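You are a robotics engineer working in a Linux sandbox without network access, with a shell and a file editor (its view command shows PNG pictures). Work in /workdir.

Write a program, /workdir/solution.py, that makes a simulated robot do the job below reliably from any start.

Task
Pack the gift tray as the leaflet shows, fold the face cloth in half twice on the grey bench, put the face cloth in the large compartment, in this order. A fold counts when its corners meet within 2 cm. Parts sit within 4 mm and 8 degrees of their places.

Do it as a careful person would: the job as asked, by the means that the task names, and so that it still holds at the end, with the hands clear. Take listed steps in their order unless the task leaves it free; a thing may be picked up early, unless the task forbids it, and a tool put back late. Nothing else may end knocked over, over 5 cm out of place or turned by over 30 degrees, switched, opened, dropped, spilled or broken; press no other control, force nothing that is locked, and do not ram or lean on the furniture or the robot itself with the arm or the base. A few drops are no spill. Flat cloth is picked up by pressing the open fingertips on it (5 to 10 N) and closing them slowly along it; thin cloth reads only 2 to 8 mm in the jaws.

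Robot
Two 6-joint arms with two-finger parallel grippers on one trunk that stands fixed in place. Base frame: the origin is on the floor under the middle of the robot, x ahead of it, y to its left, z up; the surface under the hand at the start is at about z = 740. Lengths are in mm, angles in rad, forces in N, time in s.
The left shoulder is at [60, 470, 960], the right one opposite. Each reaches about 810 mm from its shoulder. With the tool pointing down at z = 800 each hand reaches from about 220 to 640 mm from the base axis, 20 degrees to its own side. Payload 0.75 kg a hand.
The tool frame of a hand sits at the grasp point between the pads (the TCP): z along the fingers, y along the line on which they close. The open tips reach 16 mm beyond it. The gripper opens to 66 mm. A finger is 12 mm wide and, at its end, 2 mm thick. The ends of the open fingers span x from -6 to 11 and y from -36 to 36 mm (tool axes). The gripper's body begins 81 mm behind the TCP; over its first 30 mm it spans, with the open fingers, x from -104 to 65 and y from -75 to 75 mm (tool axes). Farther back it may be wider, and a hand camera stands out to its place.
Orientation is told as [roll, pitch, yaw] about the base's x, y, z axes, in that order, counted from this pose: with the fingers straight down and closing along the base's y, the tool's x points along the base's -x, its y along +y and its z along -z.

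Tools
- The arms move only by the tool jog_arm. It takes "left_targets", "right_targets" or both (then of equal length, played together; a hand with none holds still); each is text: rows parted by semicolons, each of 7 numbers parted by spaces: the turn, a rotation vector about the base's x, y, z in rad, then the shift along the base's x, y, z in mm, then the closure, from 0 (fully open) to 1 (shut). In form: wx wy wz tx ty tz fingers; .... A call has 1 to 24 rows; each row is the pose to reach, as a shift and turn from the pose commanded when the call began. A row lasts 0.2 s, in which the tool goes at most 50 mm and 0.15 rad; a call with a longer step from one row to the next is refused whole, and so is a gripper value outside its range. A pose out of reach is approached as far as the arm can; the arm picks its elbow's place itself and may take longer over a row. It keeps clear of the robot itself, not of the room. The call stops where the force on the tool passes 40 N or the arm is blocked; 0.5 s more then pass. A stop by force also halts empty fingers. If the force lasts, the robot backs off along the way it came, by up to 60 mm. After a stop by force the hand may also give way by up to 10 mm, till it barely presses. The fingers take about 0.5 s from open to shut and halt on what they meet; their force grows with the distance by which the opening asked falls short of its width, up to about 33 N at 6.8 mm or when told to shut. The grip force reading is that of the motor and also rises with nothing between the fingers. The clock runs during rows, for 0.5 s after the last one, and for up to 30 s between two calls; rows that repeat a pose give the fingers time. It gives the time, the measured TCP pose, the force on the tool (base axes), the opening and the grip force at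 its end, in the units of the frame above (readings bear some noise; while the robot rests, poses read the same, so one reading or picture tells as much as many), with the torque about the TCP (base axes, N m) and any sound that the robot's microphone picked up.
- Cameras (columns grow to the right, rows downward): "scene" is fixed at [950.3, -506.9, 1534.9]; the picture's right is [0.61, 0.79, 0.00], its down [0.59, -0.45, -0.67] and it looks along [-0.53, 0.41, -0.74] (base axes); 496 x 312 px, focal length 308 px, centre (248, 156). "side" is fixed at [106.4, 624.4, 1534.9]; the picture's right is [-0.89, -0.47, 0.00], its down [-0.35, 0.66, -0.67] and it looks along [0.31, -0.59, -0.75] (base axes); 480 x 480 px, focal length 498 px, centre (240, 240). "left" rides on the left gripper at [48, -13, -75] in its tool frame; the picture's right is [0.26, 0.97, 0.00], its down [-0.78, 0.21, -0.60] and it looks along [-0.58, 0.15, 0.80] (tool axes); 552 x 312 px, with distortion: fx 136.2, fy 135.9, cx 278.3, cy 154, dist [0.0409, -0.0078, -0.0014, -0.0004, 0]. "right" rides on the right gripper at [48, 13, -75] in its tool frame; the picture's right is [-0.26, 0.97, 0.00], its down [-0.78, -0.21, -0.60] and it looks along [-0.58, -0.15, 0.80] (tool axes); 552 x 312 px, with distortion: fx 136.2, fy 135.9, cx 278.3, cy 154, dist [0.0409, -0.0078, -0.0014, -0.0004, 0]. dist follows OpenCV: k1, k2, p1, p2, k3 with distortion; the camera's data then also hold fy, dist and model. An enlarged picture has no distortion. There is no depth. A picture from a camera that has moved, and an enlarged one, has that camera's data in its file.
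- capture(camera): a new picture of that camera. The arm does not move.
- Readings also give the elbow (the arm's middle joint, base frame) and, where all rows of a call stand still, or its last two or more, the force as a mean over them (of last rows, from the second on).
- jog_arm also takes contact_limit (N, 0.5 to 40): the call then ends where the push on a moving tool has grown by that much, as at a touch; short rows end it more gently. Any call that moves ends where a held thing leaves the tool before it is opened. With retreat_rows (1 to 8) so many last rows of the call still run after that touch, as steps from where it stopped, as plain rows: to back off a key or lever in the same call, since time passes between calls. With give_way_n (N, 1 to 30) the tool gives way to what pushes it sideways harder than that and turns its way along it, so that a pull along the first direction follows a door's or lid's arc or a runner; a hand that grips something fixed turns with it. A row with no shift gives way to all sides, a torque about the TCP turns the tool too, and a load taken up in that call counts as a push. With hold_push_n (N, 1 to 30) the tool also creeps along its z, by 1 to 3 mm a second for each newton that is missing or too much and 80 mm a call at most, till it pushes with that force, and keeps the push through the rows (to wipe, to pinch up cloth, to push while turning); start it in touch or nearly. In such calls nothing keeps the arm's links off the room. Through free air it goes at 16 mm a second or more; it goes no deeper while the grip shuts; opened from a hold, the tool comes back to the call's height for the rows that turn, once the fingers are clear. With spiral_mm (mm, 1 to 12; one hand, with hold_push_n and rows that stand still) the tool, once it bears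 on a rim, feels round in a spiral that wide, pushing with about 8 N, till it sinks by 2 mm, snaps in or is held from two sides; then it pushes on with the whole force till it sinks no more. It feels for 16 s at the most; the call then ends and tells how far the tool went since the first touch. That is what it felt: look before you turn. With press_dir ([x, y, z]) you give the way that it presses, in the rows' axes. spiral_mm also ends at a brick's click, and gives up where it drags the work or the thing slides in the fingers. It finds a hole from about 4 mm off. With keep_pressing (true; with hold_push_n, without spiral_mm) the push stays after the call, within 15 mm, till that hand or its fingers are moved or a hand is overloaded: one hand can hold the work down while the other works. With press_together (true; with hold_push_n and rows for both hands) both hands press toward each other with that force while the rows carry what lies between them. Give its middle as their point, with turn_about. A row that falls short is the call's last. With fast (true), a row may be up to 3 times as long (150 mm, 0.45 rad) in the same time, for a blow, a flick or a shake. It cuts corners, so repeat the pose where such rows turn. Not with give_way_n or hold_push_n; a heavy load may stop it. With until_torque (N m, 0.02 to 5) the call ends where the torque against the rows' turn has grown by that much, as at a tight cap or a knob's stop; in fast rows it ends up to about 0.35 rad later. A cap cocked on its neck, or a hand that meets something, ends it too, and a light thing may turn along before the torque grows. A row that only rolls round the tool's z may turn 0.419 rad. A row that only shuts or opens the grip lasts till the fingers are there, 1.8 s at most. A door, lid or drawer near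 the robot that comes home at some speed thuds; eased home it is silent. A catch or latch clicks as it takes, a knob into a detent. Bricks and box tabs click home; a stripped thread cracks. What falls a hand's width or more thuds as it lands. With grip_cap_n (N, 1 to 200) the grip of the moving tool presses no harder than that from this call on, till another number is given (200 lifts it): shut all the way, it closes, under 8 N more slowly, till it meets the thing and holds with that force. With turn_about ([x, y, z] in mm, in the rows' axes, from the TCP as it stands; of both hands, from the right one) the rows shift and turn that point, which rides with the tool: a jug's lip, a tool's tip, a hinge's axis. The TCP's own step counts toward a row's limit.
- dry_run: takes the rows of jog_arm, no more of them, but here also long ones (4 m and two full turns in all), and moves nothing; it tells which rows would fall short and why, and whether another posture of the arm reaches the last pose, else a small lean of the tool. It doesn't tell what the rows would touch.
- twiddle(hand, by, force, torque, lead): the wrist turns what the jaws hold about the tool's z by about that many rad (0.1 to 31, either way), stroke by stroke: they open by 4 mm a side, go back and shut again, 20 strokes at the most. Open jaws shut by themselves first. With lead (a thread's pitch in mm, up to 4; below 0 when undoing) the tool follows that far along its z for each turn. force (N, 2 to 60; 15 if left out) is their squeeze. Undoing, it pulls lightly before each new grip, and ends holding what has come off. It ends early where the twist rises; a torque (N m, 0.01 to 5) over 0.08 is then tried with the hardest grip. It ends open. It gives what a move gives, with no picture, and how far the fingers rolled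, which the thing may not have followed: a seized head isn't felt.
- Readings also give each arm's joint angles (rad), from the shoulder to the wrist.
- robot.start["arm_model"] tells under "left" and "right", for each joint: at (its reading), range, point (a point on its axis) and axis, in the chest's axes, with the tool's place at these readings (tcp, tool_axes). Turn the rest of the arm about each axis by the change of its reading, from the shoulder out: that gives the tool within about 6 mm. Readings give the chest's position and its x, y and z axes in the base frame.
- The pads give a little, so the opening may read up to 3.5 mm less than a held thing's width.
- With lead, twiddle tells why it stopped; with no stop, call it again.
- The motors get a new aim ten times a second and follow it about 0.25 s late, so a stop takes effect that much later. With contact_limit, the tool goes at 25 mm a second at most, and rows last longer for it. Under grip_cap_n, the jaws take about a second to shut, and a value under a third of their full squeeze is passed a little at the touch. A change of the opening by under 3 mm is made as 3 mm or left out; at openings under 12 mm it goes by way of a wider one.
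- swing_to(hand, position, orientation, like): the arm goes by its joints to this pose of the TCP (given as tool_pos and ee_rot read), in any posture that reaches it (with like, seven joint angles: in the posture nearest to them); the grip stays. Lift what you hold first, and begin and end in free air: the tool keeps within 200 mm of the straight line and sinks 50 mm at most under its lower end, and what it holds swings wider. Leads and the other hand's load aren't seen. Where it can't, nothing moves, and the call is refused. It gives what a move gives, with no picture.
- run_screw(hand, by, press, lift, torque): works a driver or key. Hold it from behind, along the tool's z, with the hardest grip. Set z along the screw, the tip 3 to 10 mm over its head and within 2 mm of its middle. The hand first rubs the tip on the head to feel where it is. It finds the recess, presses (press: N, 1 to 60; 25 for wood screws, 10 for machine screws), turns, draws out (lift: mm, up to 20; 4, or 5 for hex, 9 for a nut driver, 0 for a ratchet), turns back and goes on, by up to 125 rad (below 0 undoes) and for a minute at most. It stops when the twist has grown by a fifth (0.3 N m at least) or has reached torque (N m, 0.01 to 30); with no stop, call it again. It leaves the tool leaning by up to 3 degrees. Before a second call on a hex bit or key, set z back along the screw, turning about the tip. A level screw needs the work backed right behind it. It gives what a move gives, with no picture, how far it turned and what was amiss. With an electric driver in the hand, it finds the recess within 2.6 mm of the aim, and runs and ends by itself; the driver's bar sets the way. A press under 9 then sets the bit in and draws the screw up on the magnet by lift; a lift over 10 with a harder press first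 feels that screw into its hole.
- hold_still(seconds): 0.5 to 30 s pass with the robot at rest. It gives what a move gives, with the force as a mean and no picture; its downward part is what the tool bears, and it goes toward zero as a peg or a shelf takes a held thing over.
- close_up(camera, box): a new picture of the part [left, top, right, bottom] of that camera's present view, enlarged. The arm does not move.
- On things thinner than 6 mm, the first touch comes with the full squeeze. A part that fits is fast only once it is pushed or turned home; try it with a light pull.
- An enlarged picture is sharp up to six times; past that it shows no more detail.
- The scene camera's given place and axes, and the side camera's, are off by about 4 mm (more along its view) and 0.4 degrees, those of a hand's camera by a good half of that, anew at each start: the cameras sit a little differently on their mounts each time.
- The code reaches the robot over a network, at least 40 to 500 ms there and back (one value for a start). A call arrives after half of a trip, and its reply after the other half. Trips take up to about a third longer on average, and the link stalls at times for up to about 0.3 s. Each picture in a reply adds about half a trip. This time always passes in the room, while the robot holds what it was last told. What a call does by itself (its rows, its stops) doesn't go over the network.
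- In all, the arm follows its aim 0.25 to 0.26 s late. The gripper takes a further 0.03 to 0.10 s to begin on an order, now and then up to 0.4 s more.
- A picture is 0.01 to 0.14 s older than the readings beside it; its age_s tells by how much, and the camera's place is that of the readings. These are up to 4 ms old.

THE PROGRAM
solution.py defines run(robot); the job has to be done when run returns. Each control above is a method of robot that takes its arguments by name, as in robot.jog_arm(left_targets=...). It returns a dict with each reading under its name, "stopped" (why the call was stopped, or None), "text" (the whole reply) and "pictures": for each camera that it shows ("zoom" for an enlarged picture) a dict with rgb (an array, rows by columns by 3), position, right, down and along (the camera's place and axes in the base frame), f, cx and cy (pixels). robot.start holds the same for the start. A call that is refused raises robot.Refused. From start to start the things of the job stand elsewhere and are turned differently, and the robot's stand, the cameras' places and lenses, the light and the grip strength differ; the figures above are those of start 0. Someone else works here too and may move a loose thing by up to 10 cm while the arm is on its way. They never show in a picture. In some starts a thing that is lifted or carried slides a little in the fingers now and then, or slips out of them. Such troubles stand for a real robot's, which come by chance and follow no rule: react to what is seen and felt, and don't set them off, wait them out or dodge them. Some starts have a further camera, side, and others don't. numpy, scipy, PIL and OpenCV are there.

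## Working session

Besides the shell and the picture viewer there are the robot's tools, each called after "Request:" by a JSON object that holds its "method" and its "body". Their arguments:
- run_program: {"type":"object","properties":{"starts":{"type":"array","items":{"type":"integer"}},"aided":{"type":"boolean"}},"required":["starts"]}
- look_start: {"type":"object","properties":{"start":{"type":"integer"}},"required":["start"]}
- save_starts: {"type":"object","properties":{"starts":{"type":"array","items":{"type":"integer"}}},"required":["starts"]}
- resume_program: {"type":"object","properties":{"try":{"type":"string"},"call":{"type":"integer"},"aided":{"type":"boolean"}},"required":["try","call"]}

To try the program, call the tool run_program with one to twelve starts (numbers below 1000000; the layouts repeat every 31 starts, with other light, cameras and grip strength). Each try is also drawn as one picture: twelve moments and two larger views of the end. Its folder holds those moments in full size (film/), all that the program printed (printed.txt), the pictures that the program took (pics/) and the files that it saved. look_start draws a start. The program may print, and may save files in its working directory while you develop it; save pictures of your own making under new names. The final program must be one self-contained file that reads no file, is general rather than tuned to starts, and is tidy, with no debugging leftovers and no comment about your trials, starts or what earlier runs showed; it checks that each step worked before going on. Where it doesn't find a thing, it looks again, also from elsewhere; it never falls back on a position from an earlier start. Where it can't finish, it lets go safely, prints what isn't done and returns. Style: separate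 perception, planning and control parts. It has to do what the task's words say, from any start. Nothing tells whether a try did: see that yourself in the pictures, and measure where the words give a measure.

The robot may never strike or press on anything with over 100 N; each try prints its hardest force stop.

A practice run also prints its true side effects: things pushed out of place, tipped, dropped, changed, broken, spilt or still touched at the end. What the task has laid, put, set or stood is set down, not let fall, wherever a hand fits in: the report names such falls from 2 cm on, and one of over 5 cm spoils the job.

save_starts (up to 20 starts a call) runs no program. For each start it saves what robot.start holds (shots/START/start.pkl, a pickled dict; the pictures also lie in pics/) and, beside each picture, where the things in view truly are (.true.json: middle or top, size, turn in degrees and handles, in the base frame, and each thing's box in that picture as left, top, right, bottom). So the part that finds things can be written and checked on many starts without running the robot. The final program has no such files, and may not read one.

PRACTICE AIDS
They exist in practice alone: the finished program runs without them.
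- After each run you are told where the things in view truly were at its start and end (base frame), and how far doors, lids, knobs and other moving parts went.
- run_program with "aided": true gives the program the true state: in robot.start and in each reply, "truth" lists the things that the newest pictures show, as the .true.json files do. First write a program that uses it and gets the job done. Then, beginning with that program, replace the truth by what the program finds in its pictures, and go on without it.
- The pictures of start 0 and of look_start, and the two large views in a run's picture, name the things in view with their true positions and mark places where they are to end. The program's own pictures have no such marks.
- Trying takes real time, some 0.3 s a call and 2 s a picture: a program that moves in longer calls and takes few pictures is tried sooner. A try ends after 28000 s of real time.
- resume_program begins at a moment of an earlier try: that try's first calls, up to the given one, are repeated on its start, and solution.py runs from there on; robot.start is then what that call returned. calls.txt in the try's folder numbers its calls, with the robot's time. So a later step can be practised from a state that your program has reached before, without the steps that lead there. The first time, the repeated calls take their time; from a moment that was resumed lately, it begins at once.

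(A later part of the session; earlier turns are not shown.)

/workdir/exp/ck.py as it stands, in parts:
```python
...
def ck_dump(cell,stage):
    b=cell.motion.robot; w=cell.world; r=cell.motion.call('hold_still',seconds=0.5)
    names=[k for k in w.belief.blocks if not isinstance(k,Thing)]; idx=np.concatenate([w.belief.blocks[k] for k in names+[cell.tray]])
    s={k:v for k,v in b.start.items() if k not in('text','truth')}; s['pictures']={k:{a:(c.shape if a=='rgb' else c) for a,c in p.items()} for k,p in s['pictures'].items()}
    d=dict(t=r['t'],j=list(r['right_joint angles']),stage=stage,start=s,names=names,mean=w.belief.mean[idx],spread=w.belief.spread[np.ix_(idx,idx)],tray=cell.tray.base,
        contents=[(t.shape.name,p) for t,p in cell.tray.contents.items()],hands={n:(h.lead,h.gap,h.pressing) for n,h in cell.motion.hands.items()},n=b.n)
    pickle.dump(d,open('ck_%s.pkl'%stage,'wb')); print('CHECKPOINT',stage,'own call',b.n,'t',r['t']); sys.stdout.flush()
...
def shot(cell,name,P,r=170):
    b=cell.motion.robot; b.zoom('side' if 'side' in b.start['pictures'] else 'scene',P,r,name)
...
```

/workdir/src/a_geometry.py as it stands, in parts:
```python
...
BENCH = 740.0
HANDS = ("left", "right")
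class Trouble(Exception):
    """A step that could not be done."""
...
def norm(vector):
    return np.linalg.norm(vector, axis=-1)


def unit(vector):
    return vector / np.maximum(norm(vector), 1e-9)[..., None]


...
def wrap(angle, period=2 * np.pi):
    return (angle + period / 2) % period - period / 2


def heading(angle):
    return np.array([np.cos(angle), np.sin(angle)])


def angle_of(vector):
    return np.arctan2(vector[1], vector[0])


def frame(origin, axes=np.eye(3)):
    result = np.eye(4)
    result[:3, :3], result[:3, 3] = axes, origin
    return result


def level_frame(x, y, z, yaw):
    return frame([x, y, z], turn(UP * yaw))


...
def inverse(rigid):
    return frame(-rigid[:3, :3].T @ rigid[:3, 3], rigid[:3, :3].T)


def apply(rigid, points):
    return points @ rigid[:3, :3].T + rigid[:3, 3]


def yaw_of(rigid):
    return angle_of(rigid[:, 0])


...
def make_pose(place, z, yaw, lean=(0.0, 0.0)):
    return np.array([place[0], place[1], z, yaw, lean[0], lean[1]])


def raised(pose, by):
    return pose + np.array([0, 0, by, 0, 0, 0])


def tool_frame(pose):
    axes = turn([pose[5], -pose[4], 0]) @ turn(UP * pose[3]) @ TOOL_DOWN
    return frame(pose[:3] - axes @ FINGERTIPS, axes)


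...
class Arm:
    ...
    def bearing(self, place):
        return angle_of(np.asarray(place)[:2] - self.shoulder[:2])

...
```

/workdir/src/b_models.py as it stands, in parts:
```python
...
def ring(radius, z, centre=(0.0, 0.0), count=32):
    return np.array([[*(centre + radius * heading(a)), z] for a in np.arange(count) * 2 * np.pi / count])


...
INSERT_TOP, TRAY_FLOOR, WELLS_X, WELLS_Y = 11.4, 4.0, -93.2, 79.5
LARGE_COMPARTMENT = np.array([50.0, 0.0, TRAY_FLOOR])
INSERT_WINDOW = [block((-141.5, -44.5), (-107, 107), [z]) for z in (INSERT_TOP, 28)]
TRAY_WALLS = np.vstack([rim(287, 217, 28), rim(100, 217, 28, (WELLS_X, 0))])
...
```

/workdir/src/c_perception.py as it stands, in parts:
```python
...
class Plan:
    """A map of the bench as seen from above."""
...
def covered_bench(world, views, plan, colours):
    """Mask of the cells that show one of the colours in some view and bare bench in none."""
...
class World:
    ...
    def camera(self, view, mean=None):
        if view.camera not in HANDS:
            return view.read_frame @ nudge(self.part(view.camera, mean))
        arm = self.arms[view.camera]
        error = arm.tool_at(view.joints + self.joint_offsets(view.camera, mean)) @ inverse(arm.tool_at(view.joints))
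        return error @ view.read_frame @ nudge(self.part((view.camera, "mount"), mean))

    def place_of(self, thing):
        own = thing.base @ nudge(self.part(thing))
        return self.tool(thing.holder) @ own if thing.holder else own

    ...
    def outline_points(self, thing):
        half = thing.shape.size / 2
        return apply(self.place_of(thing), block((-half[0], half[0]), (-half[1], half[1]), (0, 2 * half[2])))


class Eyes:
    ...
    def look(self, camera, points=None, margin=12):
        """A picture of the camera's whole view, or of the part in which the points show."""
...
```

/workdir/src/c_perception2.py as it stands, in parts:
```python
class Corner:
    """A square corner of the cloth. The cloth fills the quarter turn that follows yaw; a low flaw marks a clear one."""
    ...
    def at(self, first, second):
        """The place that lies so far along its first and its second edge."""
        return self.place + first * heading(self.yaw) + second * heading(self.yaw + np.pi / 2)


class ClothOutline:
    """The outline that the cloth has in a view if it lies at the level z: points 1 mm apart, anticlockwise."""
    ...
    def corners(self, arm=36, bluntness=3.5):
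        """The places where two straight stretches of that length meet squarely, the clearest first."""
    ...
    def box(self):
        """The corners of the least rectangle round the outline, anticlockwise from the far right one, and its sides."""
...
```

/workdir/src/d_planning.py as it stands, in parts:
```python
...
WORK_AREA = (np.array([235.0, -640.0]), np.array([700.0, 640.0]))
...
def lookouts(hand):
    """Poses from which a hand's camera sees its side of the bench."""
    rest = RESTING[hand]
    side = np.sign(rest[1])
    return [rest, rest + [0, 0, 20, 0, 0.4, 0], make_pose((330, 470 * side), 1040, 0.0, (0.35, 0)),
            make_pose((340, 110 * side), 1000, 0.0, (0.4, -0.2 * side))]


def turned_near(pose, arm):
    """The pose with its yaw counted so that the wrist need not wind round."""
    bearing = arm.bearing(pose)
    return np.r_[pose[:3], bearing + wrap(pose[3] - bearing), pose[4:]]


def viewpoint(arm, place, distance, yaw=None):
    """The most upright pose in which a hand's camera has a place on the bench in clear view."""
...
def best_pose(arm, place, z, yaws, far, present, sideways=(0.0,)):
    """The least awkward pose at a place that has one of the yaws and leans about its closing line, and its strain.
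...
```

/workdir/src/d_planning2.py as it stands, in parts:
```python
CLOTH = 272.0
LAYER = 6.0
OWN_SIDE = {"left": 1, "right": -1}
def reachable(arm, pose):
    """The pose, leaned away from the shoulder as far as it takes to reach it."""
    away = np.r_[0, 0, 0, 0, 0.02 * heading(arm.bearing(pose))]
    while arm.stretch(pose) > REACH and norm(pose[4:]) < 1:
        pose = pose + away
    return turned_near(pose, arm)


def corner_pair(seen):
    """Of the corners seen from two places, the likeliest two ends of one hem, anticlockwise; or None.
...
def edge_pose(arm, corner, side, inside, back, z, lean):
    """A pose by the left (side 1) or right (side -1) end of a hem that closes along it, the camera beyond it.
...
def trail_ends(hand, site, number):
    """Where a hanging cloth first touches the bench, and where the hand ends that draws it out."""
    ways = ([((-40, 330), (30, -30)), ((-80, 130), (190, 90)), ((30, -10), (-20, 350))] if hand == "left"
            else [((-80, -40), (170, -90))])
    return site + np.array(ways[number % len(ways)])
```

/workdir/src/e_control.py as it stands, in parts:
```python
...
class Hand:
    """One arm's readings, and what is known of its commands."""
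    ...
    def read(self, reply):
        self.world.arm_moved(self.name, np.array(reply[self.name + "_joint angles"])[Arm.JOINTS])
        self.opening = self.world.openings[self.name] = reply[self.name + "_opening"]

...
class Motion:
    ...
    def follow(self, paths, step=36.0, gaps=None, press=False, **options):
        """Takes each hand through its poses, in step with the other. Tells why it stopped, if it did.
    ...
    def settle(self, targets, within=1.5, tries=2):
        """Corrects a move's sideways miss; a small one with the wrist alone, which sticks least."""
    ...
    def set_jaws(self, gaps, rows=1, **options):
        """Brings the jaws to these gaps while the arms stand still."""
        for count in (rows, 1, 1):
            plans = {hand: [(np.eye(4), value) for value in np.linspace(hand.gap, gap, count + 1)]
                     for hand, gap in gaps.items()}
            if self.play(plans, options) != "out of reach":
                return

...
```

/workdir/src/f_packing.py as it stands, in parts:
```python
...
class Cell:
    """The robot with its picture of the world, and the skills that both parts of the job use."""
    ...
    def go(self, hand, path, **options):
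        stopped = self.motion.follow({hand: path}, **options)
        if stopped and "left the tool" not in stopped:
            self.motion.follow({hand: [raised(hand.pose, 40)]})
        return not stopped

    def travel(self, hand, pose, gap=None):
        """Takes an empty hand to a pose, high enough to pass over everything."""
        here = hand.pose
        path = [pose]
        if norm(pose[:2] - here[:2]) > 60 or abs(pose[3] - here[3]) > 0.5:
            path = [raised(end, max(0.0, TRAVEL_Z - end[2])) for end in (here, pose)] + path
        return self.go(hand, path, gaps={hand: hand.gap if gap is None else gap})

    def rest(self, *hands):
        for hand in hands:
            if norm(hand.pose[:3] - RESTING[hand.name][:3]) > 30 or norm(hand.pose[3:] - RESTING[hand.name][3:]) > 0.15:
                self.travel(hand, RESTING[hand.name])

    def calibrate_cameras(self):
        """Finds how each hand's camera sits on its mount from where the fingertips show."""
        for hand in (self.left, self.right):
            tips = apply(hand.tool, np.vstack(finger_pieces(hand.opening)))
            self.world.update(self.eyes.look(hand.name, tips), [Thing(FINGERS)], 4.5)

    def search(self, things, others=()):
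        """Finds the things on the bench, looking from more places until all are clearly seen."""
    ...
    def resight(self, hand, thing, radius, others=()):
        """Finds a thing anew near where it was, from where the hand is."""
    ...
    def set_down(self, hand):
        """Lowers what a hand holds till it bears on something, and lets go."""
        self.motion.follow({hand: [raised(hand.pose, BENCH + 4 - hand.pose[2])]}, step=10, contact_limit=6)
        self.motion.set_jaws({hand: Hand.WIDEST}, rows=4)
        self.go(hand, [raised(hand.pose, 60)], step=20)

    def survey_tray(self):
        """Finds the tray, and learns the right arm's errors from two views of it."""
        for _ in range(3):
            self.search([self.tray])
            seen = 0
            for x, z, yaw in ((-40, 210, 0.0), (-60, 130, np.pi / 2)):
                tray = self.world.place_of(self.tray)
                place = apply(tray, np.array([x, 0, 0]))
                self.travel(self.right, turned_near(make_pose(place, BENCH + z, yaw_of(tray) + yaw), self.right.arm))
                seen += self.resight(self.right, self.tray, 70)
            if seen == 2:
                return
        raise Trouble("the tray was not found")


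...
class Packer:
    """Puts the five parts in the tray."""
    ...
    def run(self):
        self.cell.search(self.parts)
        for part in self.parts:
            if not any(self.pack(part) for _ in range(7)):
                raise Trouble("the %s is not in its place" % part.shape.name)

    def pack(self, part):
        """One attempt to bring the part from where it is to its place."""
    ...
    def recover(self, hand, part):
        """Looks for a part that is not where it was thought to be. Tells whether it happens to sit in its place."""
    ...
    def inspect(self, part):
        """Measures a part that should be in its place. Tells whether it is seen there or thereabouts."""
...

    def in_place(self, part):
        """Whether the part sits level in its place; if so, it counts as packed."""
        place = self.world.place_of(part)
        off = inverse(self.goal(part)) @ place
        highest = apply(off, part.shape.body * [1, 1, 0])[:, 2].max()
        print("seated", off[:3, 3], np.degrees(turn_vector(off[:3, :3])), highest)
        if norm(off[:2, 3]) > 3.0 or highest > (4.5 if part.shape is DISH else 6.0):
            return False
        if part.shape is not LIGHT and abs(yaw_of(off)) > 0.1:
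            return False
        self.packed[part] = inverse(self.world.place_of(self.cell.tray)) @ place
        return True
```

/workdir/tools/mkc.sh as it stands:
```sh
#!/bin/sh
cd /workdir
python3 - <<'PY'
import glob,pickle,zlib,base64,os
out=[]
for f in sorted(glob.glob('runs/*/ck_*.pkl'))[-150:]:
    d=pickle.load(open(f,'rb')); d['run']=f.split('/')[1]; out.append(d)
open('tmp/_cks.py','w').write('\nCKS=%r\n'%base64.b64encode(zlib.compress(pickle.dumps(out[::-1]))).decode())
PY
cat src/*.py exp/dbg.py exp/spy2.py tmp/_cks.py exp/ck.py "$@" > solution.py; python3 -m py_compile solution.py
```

View /workdir/tmp/m.png

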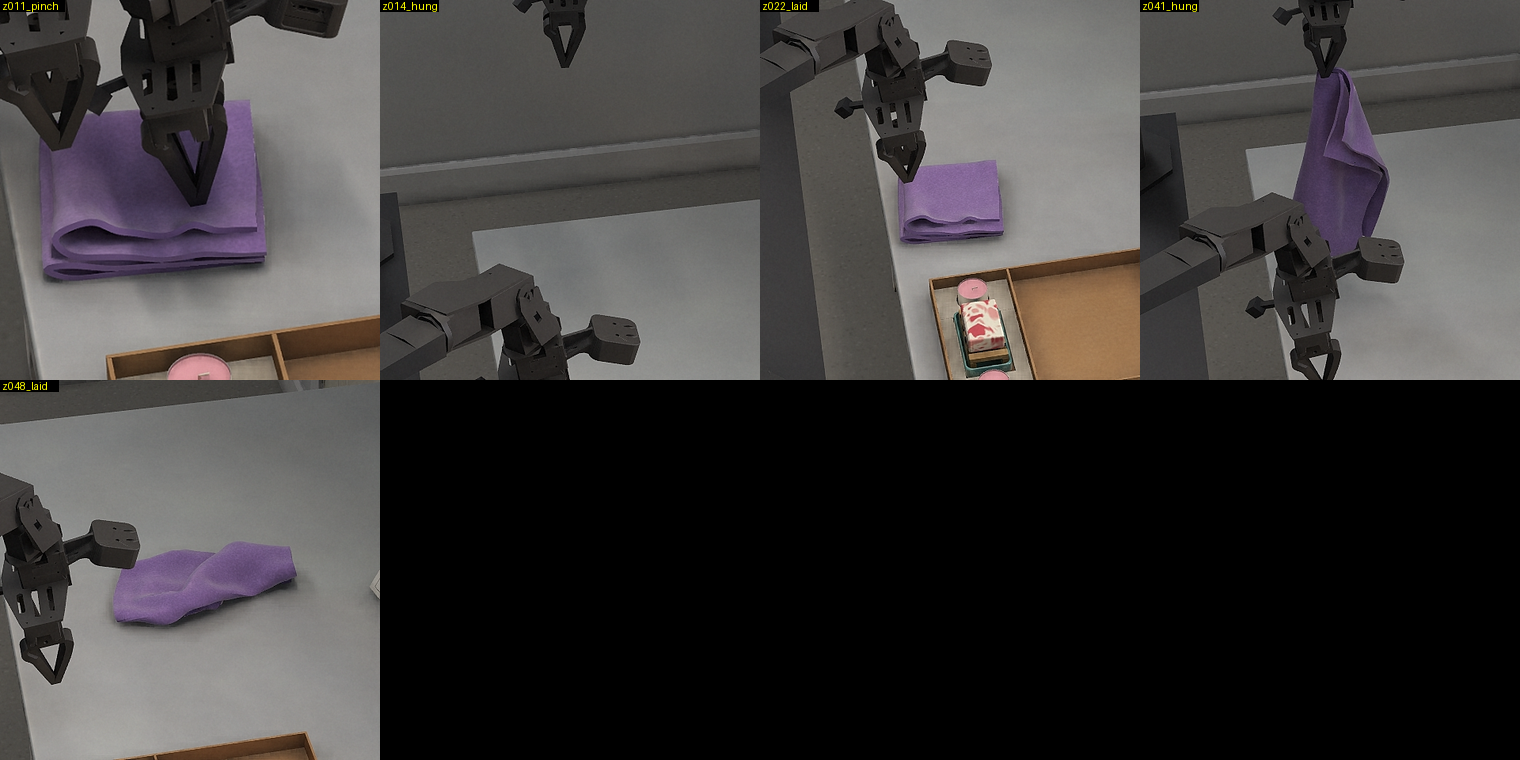

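```bash
cd /workdir && cat > src/g_folding.py <<'EOF'


class Folder:
    """Folds the cloth twice and lays it in the tray."""

    HEM, INSIDE, HOLD, RIDGE = 16.0, 8.0, 24.0, 55.0

    def __init__(self, cell):
        self.cell, self.world, self.eyes, self.motion = cell, cell.world, cell.eyes, cell.motion
        self.hands = (cell.right, cell.left)
        self.folds, self.trails, self.centre = 0, 0, None

    def log(self, tag):  #D
        pass  #D
  #D
    def run(self):
        """Looks the cloth over before each step, and starts anew where it does not lie as it should."""
        for _ in range(24):
            outline = self.look_over() if self.folds else None
            self.log("STATE%d" % self.folds)
            if self.folds and not is_folded(outline, self.folds):
                self.folds = 0
                self.loosen()
            if self.folds == 0:
                done = self.take_hem(self.find_hem()) and self.fold_once()
            elif self.folds == 1:
                done = self.fold_twice(outline.box()[0])
            elif in_compartment(outline, self.world.place_of(self.cell.tray)):
                return
            else:
                done = self.stow(*outline.box())
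            if done:
                self.folds = min(self.folds + 1, 2)
            else:
                self.log("FAILED")
                self.let_go()
        raise Trouble("the face cloth did not stay folded")

    @property
    def site(self):
        """Where the middle of the once folded cloth's open edge is to lie."""
        return np.array([self.cell.front + 135, max(40.0, self.world.outline_points(self.cell.tray)[:, 1].max() + 205)])

    def outline(self, hand, centre, radius, layers=1):
        view = self.eyes.look(hand.name, np.r_[centre, BENCH] + ring(radius, 0))
        return ClothOutline(view, self.world.camera(view), centre, radius, BENCH + LAYER * (layers + 0.5) / 2)

    def corner_near(self, hand, expected, radius, layers=1, arm=30):
        """The corner that the hand sees nearest to the expected one, or None."""
        found = [corner for corner in self.outline(hand, expected.place, radius + 60, layers).corners(arm, 2.5 + layers)
                 if norm(corner.place - expected.place) < radius and abs(wrap(corner.yaw - expected.yaw)) < 0.7]
        print("  near", hand.name, expected.place, [(c.place, np.degrees(c.yaw), c.flaw) for c in found])  #D
        return min(found, key=lambda corner: norm(corner.place - expected.place) / 10 + corner.flaw, default=None)

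    def locate(self):
        """The middle of the cloth, looked for from more places until it is seen."""
        cell = self.cell
        plan = Plan(WORK_AREA[0] - 60, WORK_AREA[1] + 60, 6.0)
        for number in range(4):
            poses = {hand: lookouts(hand.name)[number if number < 3 or hand is cell.right else 0] for hand in self.hands}
            for hand in self.hands[::-1]:
                if number:
                    cell.travel(hand, poses[hand])
                else:
                    cell.rest(hand)
            mask = covered_bench(self.world, [self.eyes.look(name) for name in HANDS], plan, ["purple"])
            if mask.sum() * plan.cell ** 2 > 6000:
                return np.median(plan.places[mask], axis=0)
        raise Trouble("the face cloth was not found")

    def survey(self, hand, centre, layers=1, yaw=None):
        """The cloth's whole outline as a hand sees it from above."""
        self.cell.rest(*[other for other in self.hands if other is not hand])
        pose = viewpoint(hand.arm, centre, 250, yaw)
        self.cell.travel(hand, reachable(hand.arm, pose + np.r_[25 * tool_frame(pose)[:3, 0], 0, 0, 0]), Hand.WIDEST)
        return self.outline(hand, centre, 230, layers)

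    def look_over(self):
        """The folded cloth's outline as the hand that is to take it next sees it."""
        cell = self.cell
        hand, yaw = (cell.left, np.pi) if self.folds == 1 else (cell.right, 0.0)
        if self.folds == 2:
            cell.rest(cell.left)
            cell.look_at_tray()
        for attempt in range(3):
            outline = self.survey(hand, self.centre, 2 * self.folds, yaw)
            print("  box", outline.area, outline.area > 6000 and outline.box()[1], outline.clear.mean())  #D
            seen = outline.points.mean(axis=0) if outline.area > 6000 else self.locate()
            moved, self.centre = norm(seen - self.centre), seen
            if moved < 35 and (attempt or is_folded(outline, self.folds)):
                break
        return outline

    def pinch(self, hand, pose, gap, heights=(-4.0, -8.0, -12.0)):
        """Presses the open fingertips on the cloth and closes them along it. Tells whether they hold it."""
        self.motion.set_jaws({hand: gap})
        for height in heights:
            if self.motion.follow({hand: [np.r_[pose[:2], BENCH + height, pose[3:]]]}, step=8, press=True):
                return False
            self.log("down")
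            if hand.pose[2] - BENCH - height > 4.5:
                break
        self.motion.set_jaws({hand: 0.0}, rows=8)
        self.motion.set_jaws({hand: 0.0})
        self.log("pinched")
        return self.holding(hand)

    @staticmethod
    def holding(*hands):
        return all(1.2 < hand.opening < 40 and hand.gap == 0 for hand in hands)

    def release(self, *hands, gap=30.0, rows=5):
        self.motion.set_jaws({hand: gap for hand in hands}, rows=rows)
        self.log("open")
        self.motion.follow({hand: [raised(hand.pose, 25), reachable(hand.arm, raised(hand.pose, 70))] for hand in hands},
                           step=14)
        self.log("free")

    def let_go(self):
        """Frees the hands after a step that failed. Cloth that hangs from a hand is laid down first."""
        for hand in sorted(self.hands, key=self.holding):
            if self.holding(hand) and hand.pose[2] > BENCH + 45:
                if self.folds == 0 and not self.holding(*self.hands):
                    self.trail(hand)
                    continue
                holders = [other for other in self.hands if self.holding(other)]
                self.motion.follow({other: [reachable(other.arm, raised(other.pose, BENCH + 30 - other.pose[2]))]
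                                    for other in holders}, step=14)
            if hand.gap < 20 or hand.pose[2] < BENCH + 60:
                self.release(hand, gap=45.0)

    def take_edge(self, hand, corner, side, layers, back, gap):
        """Pinches the side edge by a corner, having looked at it from high and from close above."""
        def pose(height, back=back):
            return edge_pose(hand.arm, corner, side, self.INSIDE, back, BENCH + height, 0.12)

        for height, radius in ((120, 110), (38 + LAYER * layers, 25)):
            self.cell.travel(hand, pose(height, min(back, 25)), Hand.WIDEST)
            corner = self.corner_near(hand, corner, radius, layers)
            if corner is None:
                return False
        self.cell.go(hand, [pose(30 + LAYER * layers), pose(18 + LAYER * layers)], step=12, gaps={hand: gap})
        self.motion.settle({hand: pose(18 + LAYER * layers)}, 2.0)
        held = self.pinch(hand, pose(0), gap)
        print("  miss", pose(0) - hand.pose)  #D
        return held

    def take_heap(self, place, gap):
        """Pinches the cloth at a place with the hand that reaches it best, and returns that hand."""
        cell = self.cell
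        poses = {hand: best_pose(hand.arm, place, BENCH + 12, hand.arm.bearing(place) + np.array([0, -0.5, 0.5]),
                                 cell.far, hand.pose) for hand in self.hands}
        hand = min(self.hands, key=lambda hand: poses[hand][1])
        cell.rest(*[other for other in self.hands if other is not hand])
        cell.travel(hand, raised(poses[hand][0], 70), Hand.WIDEST)
        self.pinch(hand, poses[hand][0], gap, (12.0, 4.0, -4.0, -8.0))
        return hand

    def drag(self, grip, shift, turned):
        """Grips the cloth at a place and slides it over the bench."""
        hand = self.take_heap(grip, Hand.WIDEST)
        if self.holding(hand):
            here = hand.pose
            end = make_pose(here[:2] + shift, here[2] + 2, here[3] + turned, here[4:])
            self.cell.go(hand, [reachable(hand.arm, end)], step=16)
            self.log("dragged")
        self.release(hand, gap=60.0)

    def trail(self, hand):
        """Lets the cloth hang from one hand and draws it out on the bench."""
        first, last = trail_ends(hand.name, self.site, self.trails)
        self.trails += 1
        self.cell.rest(*[other for other in self.hands if other is not hand])
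        here = hand.pose

        def pose(place, height):
            return reachable(hand.arm, make_pose(place, BENCH + height, here[3]))

        self.cell.go(hand, [pose(here[:2], max(200, here[2] - BENCH)), pose(here[:2], 380), pose(first, 380)], step=30)
        self.log("hung")
        self.cell.go(hand, [pose(first, 345), pose(first + 0.85 * (last - first), 70), pose(last, 22)], step=22)
        self.log("trailed")
        self.release(hand, gap=45.0)

    def loosen(self):
        """Takes the cloth up and draws it out, so that other parts of it show."""
        hand = self.take_heap(self.locate(), 44.0)
        if self.holding(hand):
            self.trail(hand)
        else:
            self.release(hand, gap=45.0)

    def find_hem(self):
        """Brings two neighbouring corners to where the hands can take them, and returns them."""
        goal = self.site + [35, 0]
        for _ in range(10):
            centre = self.locate()
            outlines = [self.survey(hand, centre) for hand in self.hands[::-1]]
            pair = corner_pair([outline.corners() for outline in outlines])
            print("pair", [[(c.place, np.degrees(c.yaw), c.flaw) for c in cs] for cs in [o.corners() for o in outlines] + [pair or []]])  #D
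            self.log("pair")
            if pair is None:
                self.loosen()
                continue
            line, middle = pair[1].place - pair[0].place, (pair[0].place + pair[1].place) / 2
            turned = wrap(np.pi / 2 - angle_of(line))
            if norm(middle - goal) < 60 and abs(turned) < 0.45:
                return pair
            grip = middle + 72 * heading(angle_of(line) + np.pi / 2)
            turned = np.clip(turned, -1.3, 1.3)
            self.drag(grip, goal + 72 * heading(angle_of(line) + turned + np.pi / 2) - grip, turned)
        raise Trouble("the face cloth could not be laid out")

    def take_hem(self, pair):
        """Pinches both ends of a hem."""
        right, left = self.hands
        self.cell.rest(left)
        if not self.take_edge(right, pair[0], -1, 1, self.HEM, 36.0):
            return False
        aside = reachable(right.arm, make_pose(right.pose, BENCH + 22, np.pi, (0, 0.5)))
        self.cell.go(right, [raised(right.pose, 14), aside])
        self.log("aside")
        return self.holding(right) and self.take_edge(left, pair[1], 1, 1, self.HEM, 36.0) and self.holding(right)

    def spread(self, ends, width, *stations, step=18):
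        """Moves both hands with the hem through stations (back from the ends, height, lean forward)."""
        middle, line = (ends[0] + ends[1]) / 2, unit(ends[1] - ends[0])
        backward = angle_of(line) + np.pi / 2
        paths = {hand: [reachable(hand.arm, make_pose(
            middle + OWN_SIDE[hand.name] * (width / 2 - self.HOLD) * line + back * heading(backward), BENCH + height,
            backward, -0.25 * OWN_SIDE[hand.name] * line - lean * heading(backward))) for back, height, lean in stations]
            for hand in self.hands}
        stopped = self.motion.follow(paths, step=step)
        self.log("spread")
        return not stopped and self.holding(*self.hands)

    def fold_once(self):
        """Hangs the cloth from the held hem, lays its lower half on the bench and the hem on the opposite one.

        The upper half is laid a little to the right: in the second fold the outer layer takes the longer way.
        """
        self.log("HEM")
        width = CLOTH - 8
        lower = [Corner(self.site + [0, side * CLOTH / 2], yaw) for side, yaw in ((-1, np.pi / 2), (1, np.pi))]
        ends = [corner.place for corner in lower]
        if not (self.spread(ends, width - 35, (-15, 130, 0.1), step=25)
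                and self.spread(ends, width, (-30, 325, 0.2), (-57, 305, 0.2), step=25)
                and self.spread(ends, width, (-7, 250, 0.2), (83, 190, 0.2), (150, 120, 0.2), (110, 120, 0.2),
                                (60, 85, 0.25))):
            return False
        for station, radius in (((self.HEM + 12, 45, 0.1), 70), ((self.HEM, 17, 0.0), 30)):
            lower = [self.corner_near(hand, corner, radius, arm=26) or corner for hand, corner in zip(self.hands, lower)]
            width = min(norm(lower[1].place - lower[0].place), CLOTH + 12) - 4
            if not self.spread([corner.place + [0, -14] for corner in lower], width, station, step=12):
                return False
        self.release(*self.hands)
        self.centre = (lower[0].place + lower[1].place) / 2 - [CLOTH / 4, 0]
        return True

    def fold_twice(self, corners):
        """Lays the left end of the once folded cloth on its right end."""
        hand, back = self.cell.left, CLOTH / 4
        if not self.take_edge(hand, corners[1], 1, 2, back, 40.0):
            return False
        start, end = hand.pose, corners[0]

        def over(share, height):
            goal = end.at(27, back)
            yaw = start[3] + share * wrap(end.yaw + np.pi / 2 - start[3])
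            return reachable(hand.arm, make_pose(start[:2] + share * (goal - start[:2]), BENCH + height, yaw))

        for stations, radius in ((((0.05, 60), (0.25, 102), (0.5, 118)), 45), (((0.8, 92),), 20), (((0.95, 55), (1, 26)), 0)):
            moved = self.cell.go(hand, [over(*station) for station in stations], step=13)
            self.log("arc")
            if not (moved and self.holding(hand)):
                return False
            if radius:
                end = self.corner_near(hand, end, radius, 2) or end
        self.motion.settle({hand: over(1, 26)}, 3.0, 1)
        self.release(hand)
        self.centre = end.at(back, back)
        return True

    def stow(self, corners, sides):
        """Pinches a ridge in all four layers near their open end, and lays the stack in the large compartment.

        The hand tilts that end up while it draws the other one out flat on the tray's floor.
        """
        cell, hand, corner = self.cell, self.cell.right, corners[0]
        above = reachable(hand.arm, make_pose(corner.at(self.RIDGE, self.RIDGE), BENCH + 55, corner.yaw - np.pi / 2))
        cell.travel(hand, above, Hand.WIDEST)
        self.motion.settle({hand: above}, 2.0)
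        if not self.corner_near(hand, corner, 16, 4):
            print("  STACK CORNER NOT SEEN")  #D
        if not self.pinch(hand, above, Hand.WIDEST, (0.0, -4.0, -8.0)) or hand.opening < 11:
            return False
        tray = self.world.place_of(cell.tray)
        start = level_frame(*hand.pose[:2], BENCH, hand.pose[3])
        end = tray @ frame(LARGE_COMPARTMENT + [sides[0] / 2 - self.RIDGE, self.RIDGE - sides[1] / 2, 0])

        def poses(place, *stations):
            return [reachable(hand.arm, make_pose(place[:2, 3] + aside * place[:2, 1], BENCH + height, yaw_of(place),
                                                  -lean * place[:2, 1])) for aside, height, lean in stations]

        for path, step in ((poses(start, (10, 50, 0.33), (25, 135, 0.55)), 12), (poses(end, (62, 130, 0.55)), 22),
                           (poses(end, (62, 90, 0.55), (45, 68, 0.55), (18, 52, 0.55), (-10, 44, 0.55)), 10)):
            moved = cell.go(hand, path, step=step)
            self.log("stow")
            self.centre = hand.pose[:2]
            if not (moved and self.holding(hand)):
                return False
        self.motion.follow({hand: poses(end, (-2, 26, 0.25), (3, 12, 0), (3, 2, 0))}, step=8, press=True)
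        self.log("laid")
        self.release(hand, gap=Hand.WIDEST, rows=8)
        self.centre = apply(tray, LARGE_COMPARTMENT)[:2]
        return True
EOF
cat >> src/d_planning2.py <<'EOF'


def is_folded(outline, folds):
    """Whether the outline is that of the cloth with all its corners together after so many folds."""
    if outline.area < 6000:
        return False
    sides = outline.box()[1]
    excess = sides - (CLOTH / 2, CLOTH / folds)
    return outline.area > 0.88 * sides.prod() and -10 < excess.min() and (excess < (17, 26 if folds == 1 else 21)).all()


def in_compartment(outline, tray):
    local = apply(inverse(tray), np.c_[outline.points, np.full(len(outline.points), BENCH)]) - LARGE_COMPARTMENT
    return bool((abs(local[:, :2]) < COMPARTMENT_SIZE / 2 + 3).all())
EOF
python3 - <<'EOF'
import re
s=open('src/b_models.py').read()
s=s.replace("LARGE_COMPARTMENT = np.array([50.0, 0.0, TRAY_FLOOR])\n","LARGE_COMPARTMENT, COMPARTMENT_SIZE = np.array([50.0, 0.0, TRAY_FLOOR]), np.array([182.0, 212.0])\n")
open('src/b_models.py','w').write(s)
s=open('src/f_packing.py').read()
s=s.replace('''    def survey_tray(self):
''','''    def look_at_tray(self, x=-40, z=210, yaw=0.0):
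        """Measures the tray's place anew from above it. Tells whether it was seen."""
        tray = self.world.place_of(self.tray)
        place = apply(tray, np.array([x, 0, 0]))
        self.travel(self.right, turned_near(make_pose(place, BENCH + z, yaw_of(tray) + yaw), self.right.arm), Hand.WIDEST)
        return self.resight(self.right, self.tray, 110)

    def survey_tray(self):
''')
s=s.replace('''            seen = 0
            for x, z, yaw in ((-40, 210, 0.0), (-60, 130, np.pi / 2)):
                tray = self.world.place_of(self.tray)
                place = apply(tray, np.array([x, 0, 0]))
                self.travel(self.right, turned_near(make_pose(place, BENCH + z, yaw_of(tray) + yaw), self.right.arm))
                seen += self.resight(self.right, self.tray, 70)
            if seen == 2:
                return
''','''            if self.look_at_tray() and self.look_at_tray(-60, 130, np.pi / 2):
                return
''')
s=s.replace('''        self.cell.search(self.parts)
        for part in self.parts:
            if not any(self.pack(part) for _ in range(7)):
                raise Trouble("the %s is not in its place" % part.shape.name)
''','''        """Packs the parts that are not in their places, until a look over the tray shows them all there."""
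        for _ in range(3):
            waiting = [part for part in self.parts if part not in self.packed]
            if waiting:
                self.cell.search(waiting)
            for part in waiting:
                if not any(self.pack(part) for _ in range(7)):
                    raise Trouble("the %s is not in its place" % part.shape.name)
            if self.review():
                return
        raise Trouble("the parts do not stay in their places")

    def review(self):
        """Looks whether the parts that show from above are still in their places."""
        self.cell.rest(self.cell.left)
        self.cell.look_at_tray(-75, 130, 0.0)
        for part in self.parts[2:]:
            del self.packed[part]
            if not (self.inspect(part) and self.in_place(part, 4.5)):
                print("REVIEW FAILED", part.shape.name)
                self.recover(self.cell.right, part)
                self.cell.look_at_tray(-75, 130, 0.0)
        return len(self.packed) == len(self.parts)
''')
s=s.replace("def in_place(self, part):","def in_place(self, part, within=3.0):").replace("norm(off[:2, 3]) > 3.0 or","norm(off[:2, 3]) > within or")
s=re.sub(r'(?m)^(\s*print\(.*\))$',r'\1  #D',s)
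open('src/f_packing.py','w').write(s)
EOF
cat > src/z_main.py <<'EOF'


def run(robot):
    cell = Cell(robot)
    packer, folder = Packer(cell), Folder(cell)
    steps = [("finding the tray", cell.survey_tray), ("packing the tray", packer.run),
             ("folding the face cloth and laying it in the large compartment", folder.run),
             ("checking the packed parts", packer.run)]
    try:
        cell.calibrate_cameras()
        while steps:
            steps[0][1]()
            steps.pop(0)
    except (Trouble, robot.Refused) as trouble:
        print("Not done: %s (%s)." % ("; ".join(name for name, _ in steps), trouble))
    cell.withdraw()
EOF
python3 - <<'EOF'
s=open('/workdir/src/f_packing.py').read()
s=s.replace('''    def look_at_tray(self''','''    def withdraw(self):
        """Sets down whatever the hands still hold, and takes them clear."""
        for hand in (self.right, self.left):
            if hand.gap == 0 and hand.opening > 1.2:
                self.set_down(hand)
            self.rest(hand)

    def look_at_tray(self''',1)
open('/workdir/src/f_packing.py','w').write(s)
EOF
cat > exp/g1.py <<'EOF'
@staged
def run(cell,stage):
    f=Folder(cell); L,R=cell.left,cell.right; p=Packer(cell)
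    try:
        if stage is None:
            cell.calibrate_cameras(); cell.survey_tray(); p.run(); cell.rest(L,R); ck_dump(cell,'packed')
        if stage=='hem':
            if f.fold_once(): f.folds=1
            else: f.let_go()
        if stage in('once','twice'): f.folds=1+(stage=='twice'); f.centre=f.site-[68,68*(f.folds-1)]
        f.run(); shot(cell,'end',apply(cell.world.place_of(cell.tray),np.zeros(3)),190)
        if stage is None: p.run()
        print('ALL DONE')
    except Trouble as t: print('TROUBLE',t)
    cell.withdraw(); f.log('END')
_log=Folder.log
def _log2(s,tag):
    _log(s,tag)
    if tag=='HEM': ck_dump(s.cell,'hem')
    if tag in('STATE1','STATE2','FAILED','pair','hung'):
        c=[x for x in s.motion.robot.truth or [] if x['name']=='face cloth']
        shot(s.cell,tag,c[0]['centre'] if c else (*(s.site if s.centre is None else s.centre),760),260 if tag in('FAILED','hung') else 200)
Folder.log=_log2
def _after(name,stage):
    g=getattr(Folder,name)
    def h(s,*a):
        r=g(s,*a)
        if r: ck_dump(s.cell,stage)
        return r
    setattr(Folder,name,h)
_after('fold_once','once'); _after('fold_twice','twice')
EOF
cat > tools/final.sh <<'EOF'
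#!/bin/sh
cd /workdir; cat src/*.py | grep -v '#D$' | grep -v '^ *self\.log("' > ${1:-solution.py}; python3 -m py_compile ${1:-solution.py}
EOF
chmod +x tools/final.sh; grep -n -B1 -A1 '#D' src/f_packing.py | head -80; tools/mkc.sh exp/g1.py
```

```text
178-            if not (self.inspect(part) and self.in_place(part, 4.5)):
179:                print("REVIEW FAILED", part.shape.name)  #D
180-                self.recover(self.cell.right, part)
--
203-        """Looks for a part that is not where it was thought to be. Tells whether it happens to sit in its place."""
204:        print("LOST", part.shape.name, hand.pose, hand.opening)  #D
205-        cell, last = self.cell, self.world.place_of(part)
--
249-            miss = pose - hand.pose
250:            print("  line", miss)  #D
251-            far_off = norm(miss[:2]) > 6.5 or not -5 < miss[2] < 3.5 or norm(miss[4:]) > 0.06
--
286-            return False
287:        print("  down", hand.name, shape.name, pose - hand.pose)  #D
288-        self.motion.settle({hand: pose}, 2.0, 1)
289-        self.motion.set_jaws({hand: 0.0})
290:        print("  shut", pose - hand.pose, hand.opening)  #D
291-        self.note_held(hand, part)
--
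327-        else:
328:            print("  hold not seen")  #D
329-            world.put(part, self.held(hand, part), [1.5, 0.6, 1.2, 0.015, 0.025, 0.012], hand.name)
330-        if over_tray and not world.update(view, [part, tray], 6, least=0.35):
331:            print("  tray not seen")  #D
332-            here = hand.pose
--
334-            found = self.cell.resight(hand, tray, 120)
335:            print("  resight", found)  #D
336-        return self.holds(hand, part)
--
358-            return False
359:        print("relay", goal[:3, 3], pose - hand.pose)  #D
360-        self.let_go(hand, part)
--
382-            self.world.jostled(cell.tray)
383:            print("  in", pose - hand.pose)  #D
384-            if hand.pose[2] - pose[2] < 3.0:
--
387-                self.motion.set_jaws({hand: 0.0}, rows=4, hold_push_n=8, spiral_mm=5)
388:                print("  spiral", pose - hand.pose)  #D
389-            elif not (cell.go(hand, [target(depth + 20)], step=12) and measure()):
--
391-        self.motion.settle({hand: pose}, 1.2, 1)
392:        print("  end", pose - hand.pose)  #D
393-        self.let_go(hand, part)
--
410-        highest = apply(off, part.shape.body * [1, 1, 0])[:, 2].max()
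411:        print("seated", off[:3, 3], np.degrees(turn_vector(off[:3, :3])), highest)  #D
412-        if norm(off[:2, 3]) > within or highest > (4.5 if part.shape is DISH else 6.0):
```

Request:
{"method": "run_program", "body": {"starts": [1,23,2,6], "aided": true}}

```text
start 1: the program ran to its end; ended at 383 s after 284 calls; force stops 0; side effects: none; picture: runs/029_start1/film.png
truly, at the start (base frame, mm): soap dish middle [349.0, 65.0, 749.0], turned -109.0 degrees; slatted rack middle [299.0, 367.0, 751.0], turned 72.0 degrees; guest soap middle [381.0, 183.0, 751.0], turned 92.0 degrees; tea light middle [555.0, 147.0, 752.0], turned 179.0 degrees; tea light middle [391.0, 319.0, 752.0], turned 161.0 degrees; face cloth middle [504.0, -153.0, 761.0], its own corners [[531.0, -80.0, 746.0], [451.0, -139.0, 743.0], [477.0, -294.0, 743.0], [597.0, -98.0, 745.0]], 35% lying open; grey bench top [632.0, -152.0, 740.0], turned -90.0 degrees; large compartment top [477.0, -452.0, 744.0], turned -90.0 degrees
truly, at the end (base frame, mm): soap dish middle [333.0, -452.0, 753.0], turned -90.0 degrees; slatted rack middle [331.0, -454.0, 759.0], turned -90.0 degrees; guest soap middle [330.0, -454.0, 782.0], turned 90.0 degrees; tea light middle [334.0, -373.0, 756.0], turned 118.0 degrees; tea light middle [335.0, -531.0, 756.0], turned -49.0 degrees; face cloth middle [504.0, -153.0, 761.0], its own corners [[531.0, -80.0, 746.0], [451.0, -139.0, 743.0], [477.0, -294.0, 743.0], [597.0, -98.0, 745.0]], 35% lying open; grey bench top [632.0, -152.0, 740.0], turned -90.0 degrees; large compartment top [478.0, -451.0, 744.0], turned -90.0 degrees; gift tray middle [428.0, -451.0, 754.0], turned -90.0 degrees

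start 23: the program ran to its end; ended at 4287 s after 2361 calls; force stops 6, the hardest at 43 N; side effects: none; picture: runs/029_start23/film.png
truly, at the start (base frame, mm): soap dish middle [409.0, 30.0, 749.0], turned 7.0 degrees; slatted rack middle [327.0, 191.0, 751.0], turned 144.0 degrees; guest soap middle [489.0, 143.0, 751.0], turned -27.0 degrees; tea light middle [368.0, -106.0, 752.0], turned 163.0 degrees; tea light middle [435.0, 334.0, 752.0], turned 76.0 degrees; face cloth middle [507.0, -135.0, 760.0], its own corners [[511.0, -58.0, 745.0], [449.0, -135.0, 743.0], [502.0, -277.0, 743.0], [593.0, -59.0, 744.0]], 35% lying open; grey bench top [632.0, -152.0, 740.0], turned -90.0 degrees; large compartment top [477.0, -452.0, 744.0], turned -90.0 degrees; gift tray middle [427.0, -452.0, 754.0], turned -90.0 degrees; gift leaflet middle [705.0, -50.0, 873.0], turned -90.0 degrees
truly, at the end (base frame, mm): soap dish middle [330.0, -450.0, 753.0], turned 89.0 degrees; slatted rack middle [329.0, -448.0, 759.0], turned 89.0 degrees; guest soap middle [329.0, -448.0, 782.0], turned -91.0 degrees; tea light middle [328.0, -530.0, 756.0], turned 7.0 degrees; tea light middle [332.0, -370.0, 756.0], turned 44.0 degrees; face cloth middle [389.0, 99.0, 756.0], its own corners [[452.0, 97.0, 744.0], [296.0, 220.0, 764.0], [394.0, 204.0, 743.0], [448.0, 43.0, 748.0]], 31% lying open; grey bench top [632.0, -152.0, 740.0], turned -90.0 degrees; large compartment top [473.0, -453.0, 744.0], turned -91.0 degrees; gift tray middle [423.0, -452.0, 754.0], turned -91.0 degrees

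start 2: the program ran to its end; ended at 511 s after 397 calls; force stops 13, the hardest at 46 N; side effects: none; picture: runs/029_start2/film.png
truly, at the start (base frame, mm): soap dish middle [332.0, 244.0, 749.0], turned 38.0 degrees; slatted rack middle [315.0, 426.0, 751.0], turned 102.0 degrees; guest soap middle [497.0, 172.0, 751.0], turned -167.0 degrees; tea light middle [480.0, 304.0, 752.0], turned 33.0 degrees; tea light middle [517.0, 377.0, 752.0], turned 45.0 degrees; face cloth middle [439.0, -68.0, 761.0], its own corners [[454.0, 7.0, 746.0], [382.0, -65.0, 743.0], [433.0, -209.0, 743.0], [532.0, -2.0, 744.0]], 34% lying open; grey bench top [632.0, -52.0, 740.0], turned -90.0 degrees; large compartment top [477.0, -352.0, 744.0], turned -90.0 degrees; gift tray middle [427.0, -352.0, 754.0], turned -90.0 degrees
truly, at the end (base frame, mm): soap dish middle [346.0, -306.0, 753.0], turned -91.0 degrees; slatted rack middle [347.0, -302.0, 759.0], turned 89.0 degrees; guest soap middle [343.0, -318.0, 782.0], turned 88.0 degrees; tea light middle [480.0, 304.0, 752.0], turned 33.0 degrees; tea light middle [517.0, 377.0, 752.0], turned 45.0 degrees; face cloth middle [439.0, -68.0, 761.0], its own corners [[454.0, 7.0, 746.0], [382.0, -65.0, 743.0], [435.0, -195.0, 743.0], [532.0, -2.0, 744.0]], 34% lying open; grey bench top [632.0, -52.0, 740.0], turned -90.0 degrees; large compartment top [488.0, -309.0, 744.0], turned -91.0 degrees; gift tray middle [438.0, -308.0, 754.0], turned -91.0 degrees

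start 6: the program ran to its end; ended at 788 s after 585 calls; force stops 7, the hardest at 53 N; side effects: none; picture: runs/029_start6/film.png
truly, at the start (base frame, mm): soap dish middle [443.0, 152.0, 749.0], turned -110.0 degrees; slatted rack middle [340.0, 263.0, 751.0], turned -92.0 degrees; guest soap middle [519.0, 276.0, 751.0], turned -11.0 degrees; tea light middle [498.0, 359.0, 752.0], turned 132.0 degrees; tea light middle [503.0, 432.0, 752.0], turned 67.0 degrees; face cloth middle [460.0, -46.0, 762.0], its own corners [[503.0, 3.0, 743.0], [407.0, -23.0, 743.0], [407.0, -186.0, 743.0], [539.0, -3.0, 743.0]], 33% lying open; grey bench top [682.0, -52.0, 740.0], turned -90.0 degrees; large compartment top [527.0, -352.0, 744.0], turned -90.0 degrees; gift tray middle [477.0, -352.0, 754.0], turned -90.0 degrees
truly, at the end (base frame, mm): soap dish middle [396.0, -348.0, 753.0], turned -91.0 degrees; slatted rack middle [398.0, -345.0, 759.0], turned -91.0 degrees; guest soap middle [395.0, -344.0, 782.0], turned -91.0 degrees; tea light middle [394.0, -428.0, 756.0], turned 70.0 degrees; tea light middle [396.0, -267.0, 756.0], turned 5.0 degrees; face cloth middle [544.0, -349.0, 762.0], its own corners [[598.0, -408.0, 779.0], [585.0, -392.0, 747.0], [599.0, -418.0, 747.0], [607.0, -413.0, 754.0]], 24% lying open; grey bench top [682.0, -52.0, 740.0], turned -90.0 degrees; large compartment top [538.0, -349.0, 744.0], turned -91.0 degrees; gift tray middle [488.0, -348.0, 754.0], turned -91.0 degrees
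```

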